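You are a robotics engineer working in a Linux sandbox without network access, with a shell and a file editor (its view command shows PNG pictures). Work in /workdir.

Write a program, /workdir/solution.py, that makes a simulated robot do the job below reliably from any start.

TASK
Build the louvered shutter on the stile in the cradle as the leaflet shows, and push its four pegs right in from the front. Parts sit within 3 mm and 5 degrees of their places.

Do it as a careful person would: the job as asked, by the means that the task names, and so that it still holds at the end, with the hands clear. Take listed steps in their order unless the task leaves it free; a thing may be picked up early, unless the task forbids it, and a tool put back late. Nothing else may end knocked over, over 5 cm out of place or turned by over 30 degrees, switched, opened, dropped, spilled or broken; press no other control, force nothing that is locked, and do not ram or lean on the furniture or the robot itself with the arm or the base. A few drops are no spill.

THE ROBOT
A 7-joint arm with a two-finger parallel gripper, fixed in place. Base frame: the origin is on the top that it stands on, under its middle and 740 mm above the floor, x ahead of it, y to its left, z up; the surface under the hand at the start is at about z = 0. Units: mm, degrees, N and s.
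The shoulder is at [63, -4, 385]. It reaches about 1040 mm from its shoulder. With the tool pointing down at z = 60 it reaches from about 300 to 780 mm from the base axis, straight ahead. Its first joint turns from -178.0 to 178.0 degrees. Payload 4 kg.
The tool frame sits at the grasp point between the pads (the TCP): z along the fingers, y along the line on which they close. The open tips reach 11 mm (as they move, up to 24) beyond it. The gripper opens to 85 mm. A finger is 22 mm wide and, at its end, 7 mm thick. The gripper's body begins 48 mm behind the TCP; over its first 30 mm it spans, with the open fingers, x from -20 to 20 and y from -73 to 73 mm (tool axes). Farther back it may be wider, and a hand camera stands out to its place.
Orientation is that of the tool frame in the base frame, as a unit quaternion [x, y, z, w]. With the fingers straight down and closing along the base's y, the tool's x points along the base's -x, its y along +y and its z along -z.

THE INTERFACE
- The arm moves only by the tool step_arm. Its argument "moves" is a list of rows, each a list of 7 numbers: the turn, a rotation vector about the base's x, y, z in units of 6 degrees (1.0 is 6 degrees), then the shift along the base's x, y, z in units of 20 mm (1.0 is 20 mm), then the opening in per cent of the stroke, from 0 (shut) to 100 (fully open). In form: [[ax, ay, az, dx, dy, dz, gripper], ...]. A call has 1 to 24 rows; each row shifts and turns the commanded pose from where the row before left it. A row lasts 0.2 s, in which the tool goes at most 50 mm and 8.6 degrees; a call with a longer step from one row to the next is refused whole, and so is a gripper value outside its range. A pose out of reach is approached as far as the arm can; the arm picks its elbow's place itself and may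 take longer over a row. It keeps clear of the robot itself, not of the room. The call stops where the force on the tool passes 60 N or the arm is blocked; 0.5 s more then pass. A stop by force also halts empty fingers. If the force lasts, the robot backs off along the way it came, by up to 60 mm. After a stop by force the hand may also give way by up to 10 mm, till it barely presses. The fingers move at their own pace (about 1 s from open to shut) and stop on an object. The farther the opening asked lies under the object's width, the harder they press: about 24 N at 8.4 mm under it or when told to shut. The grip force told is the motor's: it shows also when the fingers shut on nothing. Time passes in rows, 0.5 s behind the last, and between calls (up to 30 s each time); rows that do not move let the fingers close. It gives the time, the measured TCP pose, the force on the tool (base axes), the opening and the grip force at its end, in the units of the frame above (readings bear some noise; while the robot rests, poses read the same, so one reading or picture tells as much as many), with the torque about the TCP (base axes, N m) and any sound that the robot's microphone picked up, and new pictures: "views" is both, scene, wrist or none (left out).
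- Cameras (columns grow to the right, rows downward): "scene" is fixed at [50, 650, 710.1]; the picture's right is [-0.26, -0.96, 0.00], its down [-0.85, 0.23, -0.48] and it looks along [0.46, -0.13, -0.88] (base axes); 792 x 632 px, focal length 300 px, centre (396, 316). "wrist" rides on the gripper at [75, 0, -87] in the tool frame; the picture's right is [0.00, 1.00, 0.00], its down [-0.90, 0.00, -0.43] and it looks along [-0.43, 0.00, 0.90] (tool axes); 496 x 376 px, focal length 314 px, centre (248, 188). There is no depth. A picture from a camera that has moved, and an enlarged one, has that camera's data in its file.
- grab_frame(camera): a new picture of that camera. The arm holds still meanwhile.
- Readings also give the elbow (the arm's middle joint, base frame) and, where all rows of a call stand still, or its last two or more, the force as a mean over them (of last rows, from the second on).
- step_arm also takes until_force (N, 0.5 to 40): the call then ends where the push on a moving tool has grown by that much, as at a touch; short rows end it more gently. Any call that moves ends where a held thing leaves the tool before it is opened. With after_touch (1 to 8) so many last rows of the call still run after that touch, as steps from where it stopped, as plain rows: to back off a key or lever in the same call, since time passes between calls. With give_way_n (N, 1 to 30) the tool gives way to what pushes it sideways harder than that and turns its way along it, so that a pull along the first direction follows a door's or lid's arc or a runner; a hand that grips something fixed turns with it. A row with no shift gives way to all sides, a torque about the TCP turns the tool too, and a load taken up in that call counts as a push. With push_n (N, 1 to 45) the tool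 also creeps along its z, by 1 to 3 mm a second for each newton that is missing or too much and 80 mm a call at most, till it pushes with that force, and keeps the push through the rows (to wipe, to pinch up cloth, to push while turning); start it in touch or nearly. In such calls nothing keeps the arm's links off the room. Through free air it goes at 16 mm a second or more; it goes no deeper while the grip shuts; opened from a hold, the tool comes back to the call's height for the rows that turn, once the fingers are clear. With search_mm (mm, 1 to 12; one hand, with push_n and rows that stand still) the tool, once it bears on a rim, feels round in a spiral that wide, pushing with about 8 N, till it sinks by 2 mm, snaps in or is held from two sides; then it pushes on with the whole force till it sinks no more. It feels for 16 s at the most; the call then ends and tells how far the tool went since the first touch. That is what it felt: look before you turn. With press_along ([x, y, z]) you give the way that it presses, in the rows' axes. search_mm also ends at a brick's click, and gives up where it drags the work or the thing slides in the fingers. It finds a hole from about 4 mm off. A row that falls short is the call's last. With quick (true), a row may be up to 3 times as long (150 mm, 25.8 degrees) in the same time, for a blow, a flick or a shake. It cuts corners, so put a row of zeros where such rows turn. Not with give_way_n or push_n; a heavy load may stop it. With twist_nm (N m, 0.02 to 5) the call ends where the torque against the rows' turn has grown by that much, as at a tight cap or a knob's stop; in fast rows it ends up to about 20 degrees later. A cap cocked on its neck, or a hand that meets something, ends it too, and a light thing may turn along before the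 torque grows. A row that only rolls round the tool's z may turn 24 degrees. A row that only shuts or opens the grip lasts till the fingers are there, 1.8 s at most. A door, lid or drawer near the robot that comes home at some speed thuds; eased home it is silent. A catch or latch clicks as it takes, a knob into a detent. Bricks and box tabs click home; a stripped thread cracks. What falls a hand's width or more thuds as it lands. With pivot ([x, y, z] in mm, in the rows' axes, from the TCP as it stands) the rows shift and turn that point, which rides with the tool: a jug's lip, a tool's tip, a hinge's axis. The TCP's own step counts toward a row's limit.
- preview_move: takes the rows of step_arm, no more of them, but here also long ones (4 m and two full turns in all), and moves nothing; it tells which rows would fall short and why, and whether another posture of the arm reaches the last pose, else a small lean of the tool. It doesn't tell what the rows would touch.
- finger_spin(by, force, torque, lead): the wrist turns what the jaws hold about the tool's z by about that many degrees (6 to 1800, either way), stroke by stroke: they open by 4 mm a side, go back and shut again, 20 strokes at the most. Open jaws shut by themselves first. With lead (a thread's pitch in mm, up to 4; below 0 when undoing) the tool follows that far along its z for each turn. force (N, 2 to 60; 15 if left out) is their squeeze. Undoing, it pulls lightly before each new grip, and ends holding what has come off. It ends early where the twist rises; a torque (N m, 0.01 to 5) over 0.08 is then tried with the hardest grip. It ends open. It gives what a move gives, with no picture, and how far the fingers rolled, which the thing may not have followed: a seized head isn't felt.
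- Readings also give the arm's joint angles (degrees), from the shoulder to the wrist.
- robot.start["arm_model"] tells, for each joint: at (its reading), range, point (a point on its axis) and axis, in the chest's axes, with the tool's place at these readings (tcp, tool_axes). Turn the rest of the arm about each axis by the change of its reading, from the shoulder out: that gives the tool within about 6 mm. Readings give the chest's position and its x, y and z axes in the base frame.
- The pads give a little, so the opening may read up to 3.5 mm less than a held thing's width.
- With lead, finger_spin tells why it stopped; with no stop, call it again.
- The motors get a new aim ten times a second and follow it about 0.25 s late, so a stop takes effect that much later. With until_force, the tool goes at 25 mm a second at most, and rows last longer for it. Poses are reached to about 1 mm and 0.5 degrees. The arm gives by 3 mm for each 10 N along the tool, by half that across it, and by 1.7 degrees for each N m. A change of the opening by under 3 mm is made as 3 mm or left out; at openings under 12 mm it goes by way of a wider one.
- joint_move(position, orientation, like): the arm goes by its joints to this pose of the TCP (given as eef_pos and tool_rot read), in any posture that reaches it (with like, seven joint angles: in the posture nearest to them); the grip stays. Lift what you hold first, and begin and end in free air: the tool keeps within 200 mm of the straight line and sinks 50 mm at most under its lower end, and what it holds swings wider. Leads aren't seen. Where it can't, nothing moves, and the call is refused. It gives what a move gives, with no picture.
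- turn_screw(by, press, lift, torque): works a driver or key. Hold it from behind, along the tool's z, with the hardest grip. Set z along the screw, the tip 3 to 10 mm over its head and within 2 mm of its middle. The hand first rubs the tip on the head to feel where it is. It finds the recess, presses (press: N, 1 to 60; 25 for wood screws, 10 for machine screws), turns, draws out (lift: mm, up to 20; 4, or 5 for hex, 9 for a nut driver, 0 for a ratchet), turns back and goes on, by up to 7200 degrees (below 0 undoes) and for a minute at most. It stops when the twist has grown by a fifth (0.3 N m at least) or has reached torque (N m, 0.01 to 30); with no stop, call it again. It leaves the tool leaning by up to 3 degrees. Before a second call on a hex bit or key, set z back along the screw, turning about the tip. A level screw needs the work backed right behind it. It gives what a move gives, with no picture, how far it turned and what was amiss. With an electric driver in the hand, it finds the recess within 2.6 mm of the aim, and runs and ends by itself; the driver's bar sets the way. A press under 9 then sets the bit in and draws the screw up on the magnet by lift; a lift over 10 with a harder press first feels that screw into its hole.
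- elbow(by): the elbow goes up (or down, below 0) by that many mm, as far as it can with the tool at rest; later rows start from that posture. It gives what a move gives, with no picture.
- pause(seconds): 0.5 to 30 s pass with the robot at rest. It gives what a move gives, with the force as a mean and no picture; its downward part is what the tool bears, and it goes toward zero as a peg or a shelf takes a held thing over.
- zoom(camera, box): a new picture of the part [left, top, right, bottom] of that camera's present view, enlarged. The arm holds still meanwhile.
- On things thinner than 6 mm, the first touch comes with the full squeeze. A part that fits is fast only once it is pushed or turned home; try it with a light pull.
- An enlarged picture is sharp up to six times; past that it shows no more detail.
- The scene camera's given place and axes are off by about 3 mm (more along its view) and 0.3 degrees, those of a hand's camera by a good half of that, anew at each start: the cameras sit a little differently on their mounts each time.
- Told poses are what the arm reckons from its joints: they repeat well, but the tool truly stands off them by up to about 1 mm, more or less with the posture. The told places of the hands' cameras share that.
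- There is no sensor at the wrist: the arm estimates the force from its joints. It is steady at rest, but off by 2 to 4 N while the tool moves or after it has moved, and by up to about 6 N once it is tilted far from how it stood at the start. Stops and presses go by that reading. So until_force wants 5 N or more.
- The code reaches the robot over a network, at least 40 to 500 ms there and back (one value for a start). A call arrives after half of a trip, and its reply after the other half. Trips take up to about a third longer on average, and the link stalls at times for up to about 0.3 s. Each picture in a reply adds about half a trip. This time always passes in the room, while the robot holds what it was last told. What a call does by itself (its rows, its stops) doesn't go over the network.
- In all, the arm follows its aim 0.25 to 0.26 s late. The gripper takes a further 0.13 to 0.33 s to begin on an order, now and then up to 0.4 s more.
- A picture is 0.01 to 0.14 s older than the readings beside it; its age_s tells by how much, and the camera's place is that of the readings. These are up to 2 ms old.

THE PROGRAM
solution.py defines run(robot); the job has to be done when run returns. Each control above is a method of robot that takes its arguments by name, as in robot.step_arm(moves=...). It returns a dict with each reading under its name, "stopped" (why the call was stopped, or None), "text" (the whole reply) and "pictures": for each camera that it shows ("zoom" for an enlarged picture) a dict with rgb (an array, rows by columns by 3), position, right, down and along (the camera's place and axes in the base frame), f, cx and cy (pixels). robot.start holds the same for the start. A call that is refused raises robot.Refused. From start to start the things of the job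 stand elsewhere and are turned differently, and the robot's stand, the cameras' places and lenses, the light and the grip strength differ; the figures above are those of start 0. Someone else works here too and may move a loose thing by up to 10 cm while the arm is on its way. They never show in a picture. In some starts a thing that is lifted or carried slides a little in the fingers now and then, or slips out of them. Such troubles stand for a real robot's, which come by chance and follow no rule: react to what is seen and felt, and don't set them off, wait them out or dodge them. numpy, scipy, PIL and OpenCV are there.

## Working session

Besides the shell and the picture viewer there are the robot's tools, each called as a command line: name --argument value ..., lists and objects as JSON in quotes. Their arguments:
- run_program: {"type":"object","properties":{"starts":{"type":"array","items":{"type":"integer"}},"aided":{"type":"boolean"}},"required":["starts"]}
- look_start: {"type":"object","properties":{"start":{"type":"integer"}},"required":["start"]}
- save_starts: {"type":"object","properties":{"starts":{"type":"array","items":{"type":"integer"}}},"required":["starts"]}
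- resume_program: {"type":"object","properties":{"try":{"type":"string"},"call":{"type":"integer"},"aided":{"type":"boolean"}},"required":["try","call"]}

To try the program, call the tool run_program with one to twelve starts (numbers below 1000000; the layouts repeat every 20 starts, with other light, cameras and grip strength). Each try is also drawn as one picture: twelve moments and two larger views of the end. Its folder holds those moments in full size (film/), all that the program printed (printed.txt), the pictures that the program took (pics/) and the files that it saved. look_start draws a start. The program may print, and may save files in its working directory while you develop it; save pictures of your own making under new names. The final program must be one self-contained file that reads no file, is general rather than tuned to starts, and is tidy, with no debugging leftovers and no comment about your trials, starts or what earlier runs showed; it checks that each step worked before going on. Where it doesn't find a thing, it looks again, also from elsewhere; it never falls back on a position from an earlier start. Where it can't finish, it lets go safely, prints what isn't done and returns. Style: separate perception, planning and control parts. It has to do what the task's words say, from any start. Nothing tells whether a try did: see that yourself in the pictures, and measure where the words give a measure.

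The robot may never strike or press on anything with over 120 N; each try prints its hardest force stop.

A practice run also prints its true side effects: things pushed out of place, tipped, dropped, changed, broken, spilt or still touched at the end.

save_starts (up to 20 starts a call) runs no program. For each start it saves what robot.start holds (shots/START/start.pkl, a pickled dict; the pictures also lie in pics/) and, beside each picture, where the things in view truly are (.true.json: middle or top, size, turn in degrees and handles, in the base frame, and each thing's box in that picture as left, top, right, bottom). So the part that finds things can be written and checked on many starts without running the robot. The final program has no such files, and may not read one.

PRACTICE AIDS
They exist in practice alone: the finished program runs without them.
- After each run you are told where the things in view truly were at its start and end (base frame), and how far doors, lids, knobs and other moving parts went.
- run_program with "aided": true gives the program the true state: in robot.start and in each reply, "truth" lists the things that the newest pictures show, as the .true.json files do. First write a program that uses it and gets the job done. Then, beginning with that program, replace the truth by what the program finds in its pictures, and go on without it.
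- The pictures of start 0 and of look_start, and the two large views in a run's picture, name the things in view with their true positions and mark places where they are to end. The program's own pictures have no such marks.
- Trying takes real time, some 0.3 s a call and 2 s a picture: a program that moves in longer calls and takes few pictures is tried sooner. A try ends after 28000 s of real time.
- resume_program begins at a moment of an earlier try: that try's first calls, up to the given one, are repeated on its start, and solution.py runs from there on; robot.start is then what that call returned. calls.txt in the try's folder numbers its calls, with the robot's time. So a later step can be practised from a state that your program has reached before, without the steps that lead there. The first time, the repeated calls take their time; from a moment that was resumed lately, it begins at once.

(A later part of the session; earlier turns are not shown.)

```bash
cd /workdir; cat src/n_look.py src/p_hand.py
```

```text
class Lookout:
    """Takes the hand camera about and keeps the world up to date."""

    OVERVIEW = ((-380, -90), (400, -30), (200, 150), (0, -100))
    SECOND_OVERVIEW = ((-200, 120), (-200, -170), (250, -150), (420, 120), (0, 150))
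    UNKNOWN = Solid.box((-2000, 2000), (-2000, 2000), (0, 300))

    def __init__(self, arm):
        self.arm, self.planner, self.world = arm, arm.planner, arm.planner.world
        self.table = None

    def look_at(self, points, distance, enlarged=False, **options):
        """A list with a view of the points, or an empty one if the arm can't get to see them."""
        arm, points = self.arm, np.atleast_2d(points)
        for pose in self.planner.viewpoints(points, distance, arm.joints, arm.STROKE, **options)[:3]:
            try:
                arm.travel(pose, arm.STROKE if arm.held is None else None)
            except Setback:
                continue
            view = arm.view(points if enlarged else None)
            if arm.held is not None:
                view.clear *= view.free_of(arm.carried.solid.grown(3))
            return [view]
        return []

    def overview(self, places):
        """Views from high up of places on the table, given in the lower stile's frame."""
        return [view for x, y in places for view in self.look_at(self.world.stile([x, y, -36]), 560)]

    def view_ends(self, part):
        """Close views of a long part's two ends."""
        return [view for end in (-1, 1) for view in self.look_at(part.pose(end * part.kind.half[0] * EX), 240)]

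    def find_cradle(self):
        """Looks round until the lower stile is seen, and returns that view."""
        foot = self.planner.kinematics.shoulder * [1, 1, 0]
        for angle in (30, -10, 70, -50, 110):
            centre = foot + 350 * heading(angle)
            for view in self.look_at(centre, 560):
                self.world.stile = find_lower_stile(view, centre, foot)
                if self.world.stile is not None:
                    return view
        raise Setback("the cradle is not to be seen")

    def first_survey(self):
        """Finds the cradle and the leaflet, calibrates the camera on the lower stile, and finds the parts."""
        arm, world = self.arm, self.world
        world.fixtures["leaflet"] = self.UNKNOWN
        views = [self.find_cradle(), *self.overview(self.OVERVIEW)]
        self.table = np.median([table_colour(view) for view in views], axis=0)
        leaflet = find_leaflet(views, self.table, world.stile)
        if leaflet is None:
            views += self.overview(self.SECOND_OVERVIEW)
            leaflet = find_leaflet(views, self.table, world.stile)
        world.fixtures["leaflet"] = Solid() if leaflet is None else LEAFLET.at(leaflet)
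        close = [view for yaw in (0, -80, 80)
                 for view in self.look_at(world.stile(18 * EZ), 300, yaws=(yaw, yaw - 15, yaw + 15))]
        arm.mount, world.stile = calibrate(views + close, world.stile)
        world.fixtures["cradle"] = CRADLE.at(world.stile)
        world.built = [Part(LOWER_STILE, world.stile)]
        for view in views:
            view.remount(arm.mount)
        self._find_lying(views)
        if self.missing():
            self._find_lying(views + self.overview(self.SECOND_OVERVIEW))
        world.mark_table()
        for kind in self.missing():
            self._search(kind, views, world.stile.p, [])

    def survey(self):
        """Finds all loose parts anew, and looks closely for those that are not where they were."""
        world, near = self.world, self.arm.pose.p
        former, views = world.loose, []
        for places in (self.OVERVIEW, self.SECOND_OVERVIEW):
            views += self.overview(places)
            self._find_lying(views)
            found = world.loose
            world.loose = [part for part in former if any(part.lies_like(other.pose, 8) for other in found)]
            for kind in self.missing():
                self._search(kind, views, near, [part.pose.p for part in found if part.kind is kind])
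            former = world.loose
            if not self.missing():
                return

    def examine(self, kind, spot):
        """Looks at a spot from three sides for a part, however it lies. True if there is one."""
        world, views = self.world, []
        points = spot * [1, 1, 0] + [[x, y, 25] for x in (-30, 30) for y in (-30, 30)]
        for _ in range(3):
            views += self.look_at(points, 240 + 0.6 * kind.length, unlike=[view.camera.p for view in views])
        part = len(views) > 1 and find_stray(views, kind, self.table, spot, world.lookalikes(kind), world.solid())
        if part:
            world.loose.append(part)
        return bool(part)

    def confirms(self, part):
        """Whether a part that was just built in is seen in its place, from here or else from above."""
        others = self.world.solid(part)
        return (is_in_place([self.arm.view()], part, others)
                or is_in_place(self.look_at(part.pose(part.kind.skin), 300), part, others))

    def measure_peg(self, stile, mortise):
        """How far the peg in a hole of this stile is seen to stand out."""
        seat, others = peg_seat(stile, mortise), self.world.solid(self.world.peg_in(stile, mortise), stile)
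        points = seat([[x, y, 9] for x in (-25, -8, 6) for y in (-9, 9)] + [[40, y, 20] for y in (-30, 30)])
        return peg_gap(self.look_at(points, 240, enlarged=True), seat, stile, others)

    def missing(self):
        return [kind for kind in (UPPER_STILE, RAIL, SLAT, PEG) if self.world.missing(kind, self.arm.held) > 0]

    def _find_lying(self, views):
        """Finds anew the loose parts that lie in the usual ways."""
        world = self.world
        hidden = sum([part.solid for part in world.built[1:]], STAND + world.fixtures["leaflet"])
        world.loose = []
        for kind in self.missing():
            world.loose += find_parts(views, kind, world.missing(kind, self.arm.held), self.table,
                                      world.stile(-30 * EY), world.solid(), hidden)

    def _search(self, kind, views, near, likely):
        """Examines the likely places, then those where the views show something unexplained, nearest first."""
        world, tried = self.world, []
        while kind in self.missing() and len(tried) < 3:
            known = world.lookalikes(kind)
            spots = stray_spots(views, kind, self.table, world.stile(-30 * EY), known, world.overhang)
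            spots.sort(key=lambda spot: np.linalg.norm((spot[1] - near)[:2]) / 800 - spot[0]
                       + max(0, world.overhang(spot[1])) / 200)
            spots = [spot for spot in likely + [spot for _, spot in spots]
                     if known.distance(spot[None])[0] > -1 and all(np.linalg.norm(spot - other) > 70 for other in tried)]
            if not spots:
                return
            if not self.examine(kind, spots[0]):
                tried.append(spots[0])
            likely = [spot for spot in likely if spot is not spots[0]]


class Porter:
    """Picks parts up and lays them down."""

    def __init__(self, arm, handling, lookout):
        self.arm, self.handling, self.lookout, self.world = arm, handling, lookout, handling.world

    def fetch(self, kind, grips):
        """Gets a part of this kind into one of the grips, by way of a better place if need be."""
        laid = self.put_down(grips) if self.arm.held else None
        for _ in range(8):
            parts = [laid] if laid else self.handling.next_parts(kind)
            if not parts:
                raise Setback(f"no {kind.name} is to be seen")
            picks = self.handling.picks(parts, grips)
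            if not picks or (picks[0].cost > 4 and not laid):
                laid = self.rearrange(parts, grips)
            elif self.take(picks[0]):
                return
        raise Setback(f"the {kind.name} lies badly")

    def put_down(self, grips):
        """Lays the held part where one of the grips can take it, and returns it as it lies."""
        arm = self.arm
        plan = self.handling.best_rest(arm.carried, [Pick(arm.carried, arm.carried.pose, arm.grip, 0.0)], grips)
        if plan is None:
            raise Setback(f"no place to lay the {arm.held.kind.name} down")
        return self.lay(plan[1])

    def put_aside(self):
        """Lays the held part on the nearest free place, or lets it go from as low as the hand gets."""
        arm, obstacles = self.arm, self.world.solid()
        rests = self.handling.table_rests(arm.carried)
        for rest in (rest.shifted(lift * EZ) for lift in (0, 15, 30, 45) for rest in rests):
            if np.isfinite(self.handling.planner.cost(arm.holding_at(rest), arm.width + 8, obstacles, 2.0)):
                return self.lay(rest)
        raise Setback(f"no place to lay the {arm.held.kind.name} down")

    def rearrange(self, parts, grips):
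        """Makes one of the parts easier to take by the grips. Returns it if it is now ready for them."""
        plan = self.handling.transfer(parts, grips)
        if plan:
            return self.lay(plan[1]) if self.take(plan[0]) else None
        part, plan = parts[0], self.handling.turn_over(parts[0])
        if plan is None:
            self.drag(part)
        elif self.take(plan[0]):
            part = self.lay(plan[1])
        self.world.loose.remove(part)
        if not self.lookout.examine(part.kind, part.pose.p):
            raise Setback(f"the {part.kind.name} is not where it was left")
        return None

    def drag(self, part):
        """Draws a part over the table with the shut fingertips."""
        arm, plan = self.arm, self.handling.drag(part)
        if plan is None:
            self.world.loose.remove(part)
            raise Setback(f"no way to take the {part.kind.name}")
        touch, shift = plan
        self.handling.failures.append(touch)
        arm.travel(touch.shifted(50 * EZ), 0)
        arm.move(touch.shifted(14 * EZ))
        arm.feel(touch.shifted(-min(10, part.pose.p[2]) * EZ))
        pressed = arm.aim.shifted(-2.5 * EZ)
        arm.move(pressed)
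        arm.move(pressed.shifted(shift), step=5, until_force=20)
        part.pose = part.pose.shifted((arm.aim.p - pressed.p) * [1, 1, 0])
        arm.move(arm.aim.shifted(55 * EZ))

    def take(self, pick):
        """Looks at the part from just above, grips it and lifts it. False if it lies too differently for that."""
        arm, part, grip = self.arm, pick.part, pick.grip
        obstacles = self.world.solid(part)
        self.handling.failures.append(pick.tool)
        views = self.lookout.view_ends(part) if part.kind is UPPER_STILE else []
        reaches = (20.0, 10.0, 5.0, 3.0) if views else (6.0, 3.0, 1.5, 0.7)
        arm.travel(pick.hover, grip.opening)
        fit = fit_lying(views + [arm.view()], part.kind, pick.stance, obstacles, reaches)
        if fit.support < 0.55 or fit.end_support < 0.25:
            self.world.loose.remove(part)
            raise Setback(f"the {part.kind.name} is not where it was")
        part.pose = fit.pose
        pick = self.handling.pick(part, fit.pose, grip, obstacles)
        if not np.isfinite(pick.cost):
            return False
        if np.linalg.norm(pick.hover.p - arm.aim.p) > 3:
            arm.move(pick.hover)
        self.world.loose.remove(part)
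        if arm.feel(pick.tool) > 3:
            raise Setback(f"something is in the way of the fingers at the {part.kind.name}")
        if not grip.width - 5 < arm.set_opening(0) < grip.width + 4:
            arm.set_opening(grip.opening)
            raise Setback(f"the fingers missed the {part.kind.name}")
        arm.held = Part(part.kind, grip.closed.inverse().shifted(arm.pose.local(pick.tool.p) * [1, 0, 1]))
        arm.grip, arm.held_width = grip, arm.width
        self.handling.failures.pop()
        arm.move(*self.handling.way_out(pick, arm.held), step=15)
        return True

    def check_hold(self, view):
        """Finds how the part sits in the fingers now. False if the picture doesn't tell."""
        arm = self.arm
        fit = fit_held([view], arm.held, arm.pose, self.world.solid())
        if fit.support > 0.45:
            arm.held.pose = arm.pose.inverse() @ fit.pose
        return fit.support > 0.45

    def lay(self, rest):
        """Lays the held part down, and returns it as it lies."""
        arm, ground = self.arm, self.world.solid()
        above = rest.shifted(max(35.0, 55.0 - rest(arm.held.kind.skin)[:, 2].min()) * EZ)
        arm.travel(arm.holding_at(above))
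        view = arm.view()
        self.check_hold(view)
        if arm.held.kind is SLAT and rest.p[2] > 30:
            stage = self.world.all_of(UPPER_STILE)[0]
            if fit_placed([view], stage, self.world.solid(stage) + arm.carried.solid).support < 0.4:
                self.world.loose.remove(stage)
                raise Setback("the upper stile is not where it was")
        arm.move(arm.holding_at(above))
        arm.feel(arm.holding_at(rest.shifted(0.3 * EZ)))
        part = arm.release(8)
        part.pose = settled(part.kind, part.pose, ground)
        self.world.loose.append(part)
        back = arm.aim.shifted(-22 * arm.aim.z)
        arm.move(back, back.shifted((above.p[2] - rest.p[2] - 10) * EZ))
        return part
```

```bash
cd /workdir; cat src/r_job.py
```

```text
# =============================================================================
# The job
# =============================================================================


class Builder:
    """The steps of the leaflet."""

    def __init__(self, robot):
        self.world = World()
        planner = Planner(Kinematics(robot.start), self.world)
        self.arm, self.handling = Arm(robot, planner), Handling(planner)
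        self.lookout = Lookout(self.arm)
        self.porter = Porter(self.arm, self.handling, self.lookout)

    def sight(self, part, spot, radius):
        """Sees the held part and a built one round a spot in one picture; returns the built one's pose."""
        arm, held = self.arm, self.arm.carried
        ends = held.kind.solid.corners().reshape(-1, 3)
        ends[:, 0] = np.maximum(ends[:, 0], -11)
        around = np.array([[1, 0, 0.8], [-1, 0, -0.8]]) @ self.world.stile.R.T
        view = arm.view(np.vstack([held.pose(ends), spot + radius * around]))
        return self.locate(part, view)

    def locate(self, part, view):
        """Finds the held part and a built one in a view; returns the built one's pose."""
        arm = self.arm
        if not self.porter.check_hold(view):
            raise Setback(f"the {arm.held.kind.name} has shifted in the fingers")
        fit = fit_placed([view], part, self.world.solid(part) + arm.carried.solid)
        return fit.pose if fit.support > 0.4 else part.pose

    def stand_in_stile(self, aim_for, depth, shove=0.0):
        """Brings the held part over its hole from the front and lowers it by the hole's depth.

        `aim_for` gives the part's final pose for a pose of the lower stile. With a `shove`, the part
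        first tips back that far about its foot, which makes the slat behind it lean out of the way.
        """
        arm, stile = self.arm, self.world.stile
        aside = -22 * stile.y
        for attempt in range(3):
            seat = aim_for(stile)
            standoff = arm.holding_at(seat.shifted((depth + 10) * EZ + aside))
            arm.move(standoff) if attempt else arm.travel(standoff)
            seat = aim_for(self.sight(self.world.built[0], stile([stile.local(seat.p)[0], 0, 18]), 30))
            above = arm.holding_at(seat.shifted((depth + 10) * EZ))
            tipped = above.turned(-shove * seat.y, stile([stile.local(seat.p)[0], 0, 28]))
            arm.move(above, tipped, above, above.shifted(-6 * EZ), step=8, spin=2)
            arm.move(arm.steered(arm.holding_at(seat.shifted((depth + 2) * EZ))))
            arm.feel(arm.steered(arm.holding_at(seat.shifted(-0.3 * EZ))), step=3)
            if arm.carried.pose.p[2] < seat.p[2] + min(4, depth - 4):
                return
            arm.move(arm.holding_at(seat.shifted((depth + 10) * EZ)))
        raise Setback(f"the {arm.held.kind.name} does not go in")

    def let_go(self, seat):
        """Leaves the held part in its seat, backs away, and looks whether it has stayed there."""
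        arm = self.arm
        part = Part(arm.release(RELEASE_SLACK).kind, seat)
        self.world.built.append(part)
        arm.move(arm.aim.shifted(-12 * arm.aim.z), arm.aim.shifted(-45 * arm.aim.z), step=12)
        if part.kind is not PEG and not self.lookout.confirms(part):
            self.world.built.remove(part)
            raise Setback(f"the {part.kind.name} did not stay in its place")

    def fetch_for(self, kind, grips, seats, stops):
        """Fetches a part in a grip that suits one of the seats, and returns that seat's index."""
        self.porter.fetch(kind, self.handling.usable(grips, seats, stops))
        return np.argmin([self.handling.seat_cost(self.arm.holding_at(seat), kind.width + 6, stops) for seat in seats])

    def set_rail(self, mortise):
        seats = rail_seats(self.world.stile, mortise)
        side = self.fetch_for(RAIL, RAIL_GRIPS, seats, lambda tool: [tool.shifted(40 * EZ)])
        self.stand_in_stile(lambda stile: rail_seats(stile, mortise)[side], 27)
        self.let_go(seats[side])

    def set_slat(self, slot):
        arm, seat = self.arm, slat_seat(self.world.stile, slot)
        self.porter.fetch(SLAT, [self.handling.slat_grip(slot)])

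        def aim_for(stile):
            return self.handling.slat_release(stile, slot, arm.held.pose.inverse())[1]

        depth = SLOT_DEPTH - (aim_for(self.world.stile).p[2] - seat.p[2])
        self.stand_in_stile(aim_for, depth, 7.0 if slot and arm.grip is not SLAT_GRIPS[0] else 0.0)
        self.let_go(seat)

    def sight_rails(self, seat):
        """Takes the held upper stile past both rails; returns its seat as the hand camera sees it."""
        arm, stile, shifts = self.arm, self.world.stile, []
        for rail, tool in zip(self.world.built_of(RAIL), self.handling.rail_sightings(arm.holding_at(seat))):
            arm.move(tool, step=45) if shifts else arm.travel(tool)
            shifts.append((self.locate(rail, arm.view()).p - rail.pose.p) * [1, 1, 0])
        twist = np.degrees((shifts[1] - shifts[0]) @ stile.y / np.ptp(MORTISE_X))
        return seat.shifted(np.mean(shifts, axis=0)).turned(twist * EZ)

    def comb(self, seat, side, beyond):
        """Sweeps the slats' tops from one side to upright and beyond, with the flank of the held upper stile."""
        arm, stile = self.arm, self.world.stile
        away = side * stile.R @ heading(SLOT_ANGLE + 90)
        touch = arm.holding_at(seat.shifted(4.5 * EZ + side * COMB_OFFSET * stile.y + self.handling.comb_slide()))
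        beside = touch.shifted(13 * away)
        arm.move(arm.aim.shifted((beside.p[2] + 36 - arm.aim.p[2]) * EZ), beside.shifted(36 * EZ), beside)
        arm.move(arm.steered(touch.shifted(-beyond * away)), step=1.2)
        arm.move(beside, beside.shifted(36 * EZ), step=12)

    def lower_stile(self, seat, height):
        """Lowers the held upper stile from a height toward its seat; returns how far above that it stops."""
        arm = self.arm
        above = arm.holding_at(seat.shifted(height * EZ))
        arm.move(arm.aim.shifted(max(0, above.p[2] - arm.aim.p[2]) * EZ), above.shifted(2 * EZ), step=12)
        arm.move(arm.steered(above))
        arm.feel(arm.steered(arm.holding_at(seat.shifted(-2 * EZ))), step=3)
        return arm.carried.pose.p[2] - seat.p[2]

    def fit_stile_on(self, seat):
        """Feels along for the tenons, then across for the slats; returns how far the held stile stays above its seat."""
        arm, stile = self.arm, self.world.stile
        for shift in (0, 3, -3, 6, -6, 9, -9):
            left = self.lower_stile(seat.shifted(shift * stile.x), 32)
            if left < 20:
                arm.held.pose = arm.held.pose.shifted(-shift * stile.x @ arm.pose.R)
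                break
        for shift in (1.5, -1.5):
            if 4.5 < left < 20:
                left = self.lower_stile(seat.shifted(shift * stile.R @ heading(SLOT_ANGLE + 90)), 16)
        if left > 4.5:
            arm.move(arm.holding_at(seat.shifted(40 * EZ)), step=6)
        return left

    def set_upper_stile(self):
        seats = stile_seats(self.world.stile)
        seat = seats[self.fetch_for(UPPER_STILE, STILE_GRIPS, seats, self.handling.rail_sightings)]
        for side in (-1, 1):
            seen = self.sight_rails(seat)
            self.comb(seen, side, 7.5)
            self.comb(seen, -side, 0.0)
            left = self.fit_stile_on(seen)
            if left <= 4.5:
                return self.let_go(seats[0])
            if left > 20:
                break
        raise Setback("the upper stile does not go on")

    def slide_peg_in(self, stile, mortise):
        """Slides the held peg into a hole of a stile, as far as it goes with a light push.

        The shutter's top sways back under that push, which lifts the upper holes a little.
        """
        arm, seat = self.arm, peg_seat(stile, mortise)
        rise, least = (1.5, -9.0) if stile.kind is UPPER_STILE else (0.0, -6.0)
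        for attempt, offset in enumerate(([0, 0, 0], [0, 0, 0.8], [0, 0.8, 0], [0, -0.8, 0], [0, 0, -0.8])):
            standoff = arm.holding_at(seat.shifted(-52 * seat.x))
            arm.move(standoff) if attempt else arm.travel(standoff)
            seen = self.sight(stile, seat(PEG.half[0] * EX), 25)
            seat = peg_seat(Part(stile.kind, seen), mortise)
            aim = seat @ Pose(offset)
            arm.move(arm.holding_at(aim.shifted(-35 * seat.x)), step=8)
            home = arm.steered(arm.holding_at(aim))
            short = self.handling.peg_release(seat, arm.held.pose.inverse())
            arm.move(home.shifted(-31 * seat.x + 0.3 * rise * EZ))
            arm.feel(home.shifted(-17 * seat.x + rise * EZ), step=2.5, force=14)
            arm.feel(home.shifted(-short * seat.x + 0.5 * rise * EZ), step=2.5, force=14)
            if seat.local(arm.carried.pose.p)[0] > min(least, -short - 2):
                return seat
            arm.move(home.shifted(-35 * seat.x), step=8)
        raise Setback("the peg does not go in")

    def poke_peg(self, seat):
        """Pushes a lower peg with the shut fingertips; returns how far it still stands out."""
        arm = self.arm
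        touch = self.handling.poke(seat)
        arm.travel(touch.shifted(-20 * seat.x), 0)
        arm.move(arm.aim)
        stands_out = arm.feel(arm.steered(touch.shifted(8 * seat.x)), step=3, force=14) - 8
        arm.move(touch.shifted(-20 * seat.x))
        return stands_out

    def pinch_peg(self, stile, mortise):
        """Pinches an upper peg and its stile together; returns how far the peg still stands out."""
        arm = self.arm
        tool = self.handling.pinch(stile, mortise)
        arm.travel(tool.shifted(45 * EZ), arm.STROKE)
        if arm.feel(tool) > 3:
            raise Setback("something is in the way of the fingers at the peg")
        width = arm.set_opening(0)
        arm.set_opening(arm.STROKE)
        arm.move(tool.shifted(45 * EZ))
        return width - UPPER_STILE.width - PEG_HEAD

    def set_peg(self, kind, mortise):
        """Puts a peg in a hole of the lower or the upper stile, unless there is one, and pushes it right in."""
        world, stile = self.world, self.world.built_of(kind)[0]
        if world.peg_in(stile, mortise) is None:
            seat = peg_seat(stile, mortise)
            self.fetch_for(PEG, PEG_GRIPS, [seat.shifted(-9 * seat.x)], lambda tool: [tool.shifted(-44 * seat.x)])
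            self.let_go(self.slide_peg_in(stile, mortise))
        peg = world.peg_in(stile, mortise)
        for _ in range(3):
            stands_out = self.pinch_peg(stile, mortise) if kind is UPPER_STILE else self.poke_peg(peg.pose)
            if stands_out < -7:
                world.built.remove(peg)
                raise Setback("the peg is not in its hole")
            if stands_out < 1.8:
                return
        raise Setback(f"the peg stands out by {stands_out:.0f} mm")

    def secure_pegs(self):
        """Looks at all pegs, since work on one can shake another loose, and pushes in any that stands out."""
        for _ in range(3):
            holes = [(kind, mortise) for kind, mortise in PEG_HOLES
                     if self.lookout.measure_peg(self.world.built_of(kind)[0], mortise) > 2.0]
            if not holes:
                return
            for hole in holes:
                self.set_peg(*hole)
        raise Setback("a peg still seems to stand out")

    def steps(self):
        """The job as a list of named steps."""
        return ([("finding the parts", self.lookout.first_survey)]
                + [(f"rail {i + 1}", functools.partial(self.set_rail, i)) for i in range(2)]
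                + [(f"slat {i + 1}", functools.partial(self.set_slat, i)) for i in range(10)]
                + [("upper stile", self.set_upper_stile)]
                + [(f"peg {i + 1}", functools.partial(self.set_peg, *hole)) for i, hole in enumerate(PEG_HOLES)]
                + [("checking the pegs", self.secure_pegs)])

    def recover(self):
        """Gets the hand clear and looks at the table anew."""
        arm = self.arm
        arm.move(arm.aim.shifted(50 * EZ))
        if arm.held is None or self.lookout.missing():
            self.lookout.survey()

    def attempt(self, name, step):
        for attempt in range(10):
            try:
                if attempt and self.world.built:
                    self.recover()
                step()
                return True
            except Setback as setback:
                print(f"{name}: {setback}")
        return False

    def withdraw(self):
        """Lays down whatever the hand still holds, and takes the hand well clear."""
        arm = self.arm
        try:
            if arm.held is not None:
                self.porter.put_aside()
        except Setback as setback:
            print(f"letting go: {setback}")
        if not (self.world.built and self.lookout.overview([(0, -100)])):
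            arm.move(arm.aim.shifted(60 * EZ))


def run(robot):
    builder = Builder(robot)
    steps = builder.steps()
    while steps and builder.attempt(*steps[0]):
        steps.pop(0)
    builder.withdraw()
    print("Not done: " + ", ".join(name for name, _ in steps) if steps else "The shutter is built and pegged.")
```

```bash
cd /workdir; cat src/k_kin.py
```

```text
# =============================================================================
# Planning
# =============================================================================


class Setback(Exception):
    """A step did not work or cannot be planned."""


class Kinematics:
    """The arm as a ball shoulder, an elbow and a ball wrist."""

    SWIVELS = np.arange(-75.0, 76.0, 7.5)
    LIMIT_MARGIN = np.array([5.0, 5.0, 10.0, 3.0, 10.0, 4.0, 8.0])

    def __init__(self, start):
        model = start["arm_model"]
        points = np.array(model["point"]) + start["chest position"]
        tcp = np.array(model["tcp"]) + start["chest position"]
        self.shoulder = np.array([points[0, 0], points[0, 1], points[1, 2]])
        self.upper_arm = np.linalg.norm(points[3] - points[1])
        self.forearm = np.linalg.norm(points[5] - points[3])
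        self.hand = np.linalg.norm(tcp - points[5])
        self.limits = np.array(model["range"])

    def outward(self, point):
        """The level direction from the shoulder to a point."""
        return unit((point - self.shoulder) * [1, 1, 0])

    def forward(self, joints):
        """Elbows, wrists, TCPs and tool axes for rows of joint angles."""
        q = np.atleast_2d(joints) * [1, 1, -1, 1, -1, 1, -1]
        upper = Rotation.from_euler("ZYZ", q[:, :3], degrees=True)
        fore = upper * Rotation.from_euler("Y", q[:, 3:4], degrees=True)
        tool = fore * Rotation.from_euler("ZYZ", q[:, 4:] + [0, 0, 180], degrees=True)
        elbow = self.shoulder + self.upper_arm * upper.apply(EZ)
        wrist = elbow + self.forearm * fore.apply(EZ)
        return elbow, wrist, wrist + self.hand * tool.apply(EZ), tool.as_matrix()

    def solutions(self, pose):
        """Joint angles that reach the pose, limits aside: for each swivel of the elbow, two wrists."""
        reach = pose.p - self.hand * pose.z - self.shoulder
        span = np.linalg.norm(reach)
        bend = (span ** 2 - self.upper_arm ** 2 - self.forearm ** 2) / (2 * self.upper_arm * self.forearm)
        if not -1 < bend < 1 or np.hypot(*reach[:2]) < 100:
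            return np.empty((0, 7))
        line = reach / span
        rise = unit(EZ - line * line[2])
        out = np.outer(cos(self.SWIVELS), rise) + np.outer(sin(self.SWIVELS), np.cross(line, rise))
        along = (self.upper_arm ** 2 - self.forearm ** 2 + span ** 2) / (2 * span)
        elbow = along * line + np.sqrt(self.upper_arm ** 2 - along ** 2) * out
        upper, fore = unit(elbow), unit(reach - elbow)
        hinge = unit(np.cross(upper, fore))
        shoulder_axes = np.stack([np.cross(hinge, upper), hinge, upper], axis=2)
        fore_axes = np.stack([np.cross(hinge, fore), hinge, fore], axis=2)
        wrist_axes = fore_axes.transpose(0, 2, 1) @ pose.R @ np.diag([-1.0, -1.0, 1.0])
        shoulder = min(self._ball_angles(shoulder_axes), key=lambda q: np.abs(q[:, 2]).min())
        elbow_angle = np.full((len(upper), 1), np.degrees(np.arccos(bend)))
        joints = np.vstack([np.hstack([shoulder, elbow_angle, wrist]) for wrist in self._ball_angles(wrist_axes)])
        return (joints * [1, 1, -1, 1, -1, 1, -1] + 180) % 360 - 180

    def posture(self, pose, near=None):
        """The easiest joint angles that reach the pose well inside the limits, and their cost.

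        With `near`, the way from those angles counts as well. Out of reach gives (None, inf).
        """
        joints = self.solutions(pose)
        if not len(joints) or joints[0, 3] < 14:
            return None, np.inf
        room = np.minimum(joints - self.limits[:, 0], self.limits[:, 1] - joints) - self.LIMIT_MARGIN
        cost = (np.abs(np.tile(self.SWIVELS, 2)) / 25 + np.abs(joints[:, 4]) / 150 + np.abs(joints[:, 6]) / 360
                + 1.5 * ramp(joints[:, 5], 25, 0) + ramp(joints[:, 3], 40, 14) ** 2
                + (ramp(room, 12, 0) ** 2).sum(axis=1))
        if near is not None:
            cost += np.abs(joints - near)[:, 3:].sum(axis=1) / 400
        cost[room.min(axis=1) < 0] = np.inf
        best = cost.argmin()
        return (joints[best] if np.isfinite(cost[best]) else None), cost[best]

    def nearest(self, pose, near):
        """The joint angles for the pose that are nearest to those given, or None."""
        joints = self.solutions(pose)
        if not len(joints):
            return None
        gap = np.abs(joints - near) @ [0.2, 1, 0.2, 1, 1, 1, 1] + np.abs(np.tile(self.SWIVELS, 2))
        gap[np.minimum(joints - self.limits[:, 0], self.limits[:, 1] - joints).min(axis=1) < 2] = np.inf
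        return joints[gap.argmin()] if np.isfinite(gap.min()) else None

    def sweep(self, first, last):
        """Tool poses and joint angles along an even turn of all joints, about 40 mm or 8 degrees apart."""
        travel = np.abs(last - first) @ [2.0, 2.0, 1.0, 1.5, 0.8, 0.8, 0.8]
        joints = np.linspace(first, last, 2 + int(max(np.abs(last - first).max() / 8, travel / 14)))[1:]
        _, _, places, axes = self.forward(joints)
        return [(Pose(*place), q) for *place, q in zip(places, axes, joints)]

    @staticmethod
    def _ball_angles(axes):
        """Both sets of z-y-z angles for each of these rotation matrices."""
        first = np.arctan2(axes[:, 1, 2], axes[:, 0, 2])
        second = np.arccos(np.clip(axes[:, 2, 2], -1, 1))
        third = np.arctan2(axes[:, 2, 1], -axes[:, 2, 0])
        angles = np.degrees(np.column_stack([first, second, third]))
        flipped = (angles * [1, -1, 1] + [360, 180, 360]) % 360 - 180
        return angles, flipped


def straight(start, end, step=40.0, spin=7.5):
    """Poses along a straight line, at most `step` mm and `spin` degrees apart."""
    count = max(np.linalg.norm(end.p - start.p) / step, np.linalg.norm(rotvec_of(end.R @ start.R.T)) / spin)
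    count = max(1, int(np.ceil(count)))
    return [start.toward(end, (i + 1) / count) for i in range(count)]


def leaning(out, lean):
    """Tool axes that point `lean` degrees from straight down toward `out`, the camera on that side."""
    z_axis, x_axis = sin(lean) * out - cos(lean) * EZ, cos(lean) * out + sin(lean) * EZ
    return np.column_stack([x_axis, np.cross(z_axis, x_axis), z_axis])


def laden_skin(opening, held):
    """Points on the hand and on the part that it holds, if any, in the tool frame."""
    points = hand_skin(round(opening))
    return points if held is None else np.vstack([points, held.pose(held.kind.skin)])


class World:
    """What is known to stand where: fixtures by name, loose parts, and parts that are built in."""

    def __init__(self):
        self.fixtures = {}
        self.loose, self.built = [], []
        self.stile = None
        self.table_outline = None

    def solid(self, *without):
        parts = [part.solid for part in self.loose + self.built if part not in without]
        return sum(parts + list(self.fixtures.values()), TABLE)

    def all_of(self, kind):
        return [part for part in self.loose if part.kind is kind]

    def built_of(self, kind):
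        return [part for part in self.built if part.kind is kind]

    def peg_in(self, stile, mortise):
        """The peg that was put in this hole, or None."""
        seat = peg_seat(stile, mortise)
        return next((peg for peg in self.built_of(PEG) if np.linalg.norm(peg.pose.p - seat.p) < 50), None)

    def missing(self, kind, held):
        """How many parts of this kind are neither built in, nor held, nor known to lie somewhere."""
        return kind.count - [part.kind for part in self.loose + self.built + [held] if part].count(kind)

    def lookalikes(self, kind):
        """The known solids that could be taken for a part of this kind, or hide it."""
        cradle = Solid() if kind is PEG else self.fixtures["cradle"] + self.built[0].solid
        return sum([part.solid for part in self.loose + self.built[1:]], STAND + self.fixtures["leaflet"] + cradle)

    def mark_table(self):
        """Takes the area between the things that stand on the table as safe to lay parts on."""
        things = sum([part.solid for part in self.loose], self.fixtures["cradle"] + STAND)
        self.table_outline = ConvexHull(things.corners().reshape(-1, 3)[:, :2]).equations

    def overhang(self, points):
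        """How far each point lies outside that area; below zero if inside."""
        return (points[..., :2] @ self.table_outline[:, :2].T + self.table_outline[:, 2]).max(axis=-1)


class Planner:
    """Checks poses against the world, and finds viewpoints."""

    LINK_RADIUS = 50.0

    def __init__(self, kinematics, world):
        self.kinematics, self.world = kinematics, world

    def hand_clearance(self, pose, opening, obstacles, held=None):
        """The least distance of the hand, and of a part held in it, from the obstacles."""
        return (obstacles + STAND).near(pose.p, 260).distance(pose(laden_skin(opening, held))).min()

    def link_clearance(self, joints, obstacles):
        elbow, wrist, tcp, _ = (values[0] for values in self.kinematics.forward(joints))
        links = (self.kinematics.shoulder, elbow), (elbow, wrist), (wrist, (wrist + tcp) / 2)
        points = np.vstack([np.linspace(start, end, 9) for start, end in links])
        return obstacles.distance(points).min() - self.LINK_RADIUS

    def cost(self, pose, opening, obstacles, margin, near=None, held=None):
        """How awkward the pose is for the arm; infinite if out of reach or too near something."""
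        joints, cost = self.kinematics.posture(pose, near)
        if joints is None or self.link_clearance(joints, obstacles) < 15:
            return np.inf
        return cost if self.hand_clearance(pose, opening, obstacles, held) >= margin else np.inf

    def viewpoints(self, points, distance, joints, opening, yaws=(0, 30, -30, 60, -60, 90, -90), unlike=()):
        """Poses from which the hand camera sees these points from about that far, best first.

        The camera keeps away from the places that it is to be `unlike`.
        """
        target, obstacles = points.mean(axis=0), self.world.solid(*self.world.loose)
        sight = np.array([-sin(20), 0, cos(20)])
        choices = []
        for yaw, lean in itertools.product(yaws, (20, 5, -10, 35, 50)):
            axes = leaning(turn(yaw * EZ) @ self.kinematics.outward(target), lean)
            pose = Pose(target - axes @ (LENS.p + distance * sight), axes)
            eye = pose(LENS.p)
            hidden = (obstacles.grown(-1) + STAND).hides(eye, points).mean()
            sameness = sum(ramp(angle_between(eye - target, place - target), 50, 5) for place in unlike)
            cost = self.cost(pose, opening, self.world.solid(), 20, joints)
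            choices.append((cost + abs(lean - 20) / 25 + 4 * hidden + 6 * sameness, pose))
        return [pose for cost, pose in sorted(choices, key=lambda choice: choice[0]) if np.isfinite(cost)]


class Trip:
    """The way of the hand to a goal: straight up, across by its joints, and straight down.

    A held part is kept low, over the table and away from the shutter, in case it slips.
    """

    MARGINS = (22.0, 12.0)
    LOOSE_LAYER = Solid.box((-2000, 2000), (-2000, 2000), (-500, 36))  # Where a moved part may lie unseen.
    LEVELS = (0, 64, 85, 115, 150, 195, 245, 300, 360, 430)
    LANE_ENDS, LANE_YS, WIDE = 290.0, (-135.0, -175.0), 460.0

    def __init__(self, planner, start, joints, goal, opening, held):
        self.planner, self.kinematics, self.world = planner, planner.kinematics, planner.world
        self.opening, self.held, self.skin = opening, held, laden_skin(opening, held)
        self.start, self.first = start, joints
        self.goal, self.last = goal, self.kinematics.posture(goal, joints)[0]
        if self.last is None:
            raise Setback("a pose is out of reach")
        self.obstacles = self.world.solid() + self.LOOSE_LAYER
        self.rooms = [planner.hand_clearance(pose, opening, self.obstacles, held) - 2 for pose in (start, goal)]
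        self.tops = {}

    def stations(self):
        """Poses with their joint angles, from the top of the rise to the top of the descent."""
        for margin, lanes in itertools.product(self.MARGINS, self._lanes()):
            routes = [next(filter(None, (self._route(lane, level, margin) for level in self.LEVELS)), None)
                      for lane in lanes]
            if any(routes):
                return min(filter(None, routes), key=lambda route: route[0])[1]
        raise Setback("no clear route")

    def _lanes(self):
        """Groups of lists of places for a held part to pass: none, in front of the cradle, or wide of the robot."""
        if self.held is None:
            return [[[]]]
        stile, ends = self.world.stile, [pose(self.held.pose.p) for pose in (self.start, self.goal)]
        xs = [np.clip(stile.local(end)[0], -self.LANE_ENDS, self.LANE_ENDS) for end in ends]
        pairs = [[stile([x, y, 0]) for x in xs] for y in self.LANE_YS]
        pairs += [[self.kinematics.shoulder + self.WIDE * self.kinematics.outward(end) for end in ends]]
        groups = [[pair[:1], pair[1:], pair] for pair in pairs]
        return [[[], *groups[0]], *groups[1:]]

    def _raised(self, pose, joints, room, level):
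        """A pose above a level, with its joints, to which a clear line leads up from an end of the trip; or None.

        It lies in, out or aside, and leans outward, as the arm's reach and the things nearby demand.
        """
        if level - pose(self.skin)[:, 2].min() < 1:
            return pose, joints
        out = self.kinematics.outward(pose.p)
        across = np.cross(out, EZ)
        for lean, aside, shift in itertools.product((0, 20), (0, 70, -70), (0, -40, 40, -80, 80, -130)):
            raised = pose.turned(lean * across).shifted(shift * out + aside * across)
            raised = raised.shifted((level - raised(self.skin)[:, 2].min()) * EZ)
            if self.kinematics.posture(raised)[0] is not None:
                top = self.kinematics.nearest(raised, joints)
                if top is not None and all(self._clear(step, top, min(6, room)) for step in straight(pose, raised)):
                    return raised, top
        return None

    def _between(self, up, over, lane):
        """Stations between two others, near enough to each other for the hand to keep to its line."""
        change = over[1] - up[1]
        count = (np.abs(change) / [70, 60, 90, 70, 90, 80, 400 if self.held is None else 110]).max()
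        if self.held is None:
            shares = np.linspace(0, 1, int(count) + 2)[1:-1]
            _, _, places, axes = self.kinematics.forward(up[1] + np.append(shares, 0)[:, None] * change)
            return [(Pose(*place), up[1] + share * change) for *place, share in zip(places, axes, shares)]
        corners = np.array([up[0](self.held.pose.p), *lane, over[0](self.held.pose.p)]) * [1, 1, 0]
        marks = np.append(0, np.cumsum(np.linalg.norm(np.diff(corners, axis=0), axis=1) + 1))
        count, marks = max(count, marks[-1] / 330), marks / marks[-1]
        shares = np.concatenate([np.linspace(*pair, int(count * (pair[1] - pair[0])) + 2)[1:]
                                 for pair in zip(marks, marks[1:])])[:-1]
        stations = []
        for share in shares:
            _, _, (place,), (axes,) = self.kinematics.forward(up[1] + share * change)
            pose = Pose(place, axes)
            spot = np.array([np.interp(share, marks, values) for values in corners.T])
            level = np.interp(share, (0, 1), [end(self.skin)[:, 2].min() for end, _ in (up, over)])
            pose = pose.shifted((spot - pose(self.held.pose.p)) * [1, 1, 0] + (level - pose(self.skin)[:, 2].min()) * EZ)
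            stations.append((pose, self.kinematics.nearest(pose, up[1] + share * change)))
        return stations

    def _clear(self, pose, joints, needed):
        return (self.planner.link_clearance(joints, self.obstacles) >= min(needed, 10)
                and self.planner.hand_clearance(pose, self.opening, self.obstacles, self.held) >= needed)

    def _room(self, pose):
        """The clearance that can be asked for at a pose, given what there is at the ends of the trip."""
        return min(room + 0.15 * np.linalg.norm(pose.p - end.p)
                   for end, room in zip((self.start, self.goal), self.rooms))

    def _route(self, lane, level, margin):
        """The risk and the stations of the route by a lane at a level, or None if it isn't clear."""
        if level not in self.tops:
            ends = zip((self.start, self.goal), (self.first, self.last), self.rooms)
            self.tops[level] = [self._raised(*end, level) for end in ends]
        up, over = self.tops[level]
        if up is None or over is None:
            return None
        stations = [up, *self._between(up, over, lane), over]
        if any(joints is None for _, joints in stations):
            return None
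        across = [step for (_, first), (_, last) in zip(stations, stations[1:])
                  for step in self.kinematics.sweep(first, last)][:-1]
        if not all(self._clear(pose, joints, min(margin, self._room(pose))) for pose, joints in across[::-1]):
            return None
        poses = straight(self.start, up[0]) + [pose for pose, _ in across] + straight(self.goal, over[0])
        return self._risk(poses) + 3 * len(stations), stations

    def _risk(self, poses):
        """How badly the held part might land, summed over the poses."""
        if self.held is None:
            return 0.0
        middles = np.array([pose(self.held.pose.p) for pose in poses])
        x, y, _ = self.world.stile.local(middles).T
        over_shutter = ramp(np.abs(x), 290, 215) * ramp(y, -120, -50)
        return np.sum(middles[:, 2] / 150 + 2 * over_shutter + 8 * ramp(self.world.overhang(middles), -25, 50))
```

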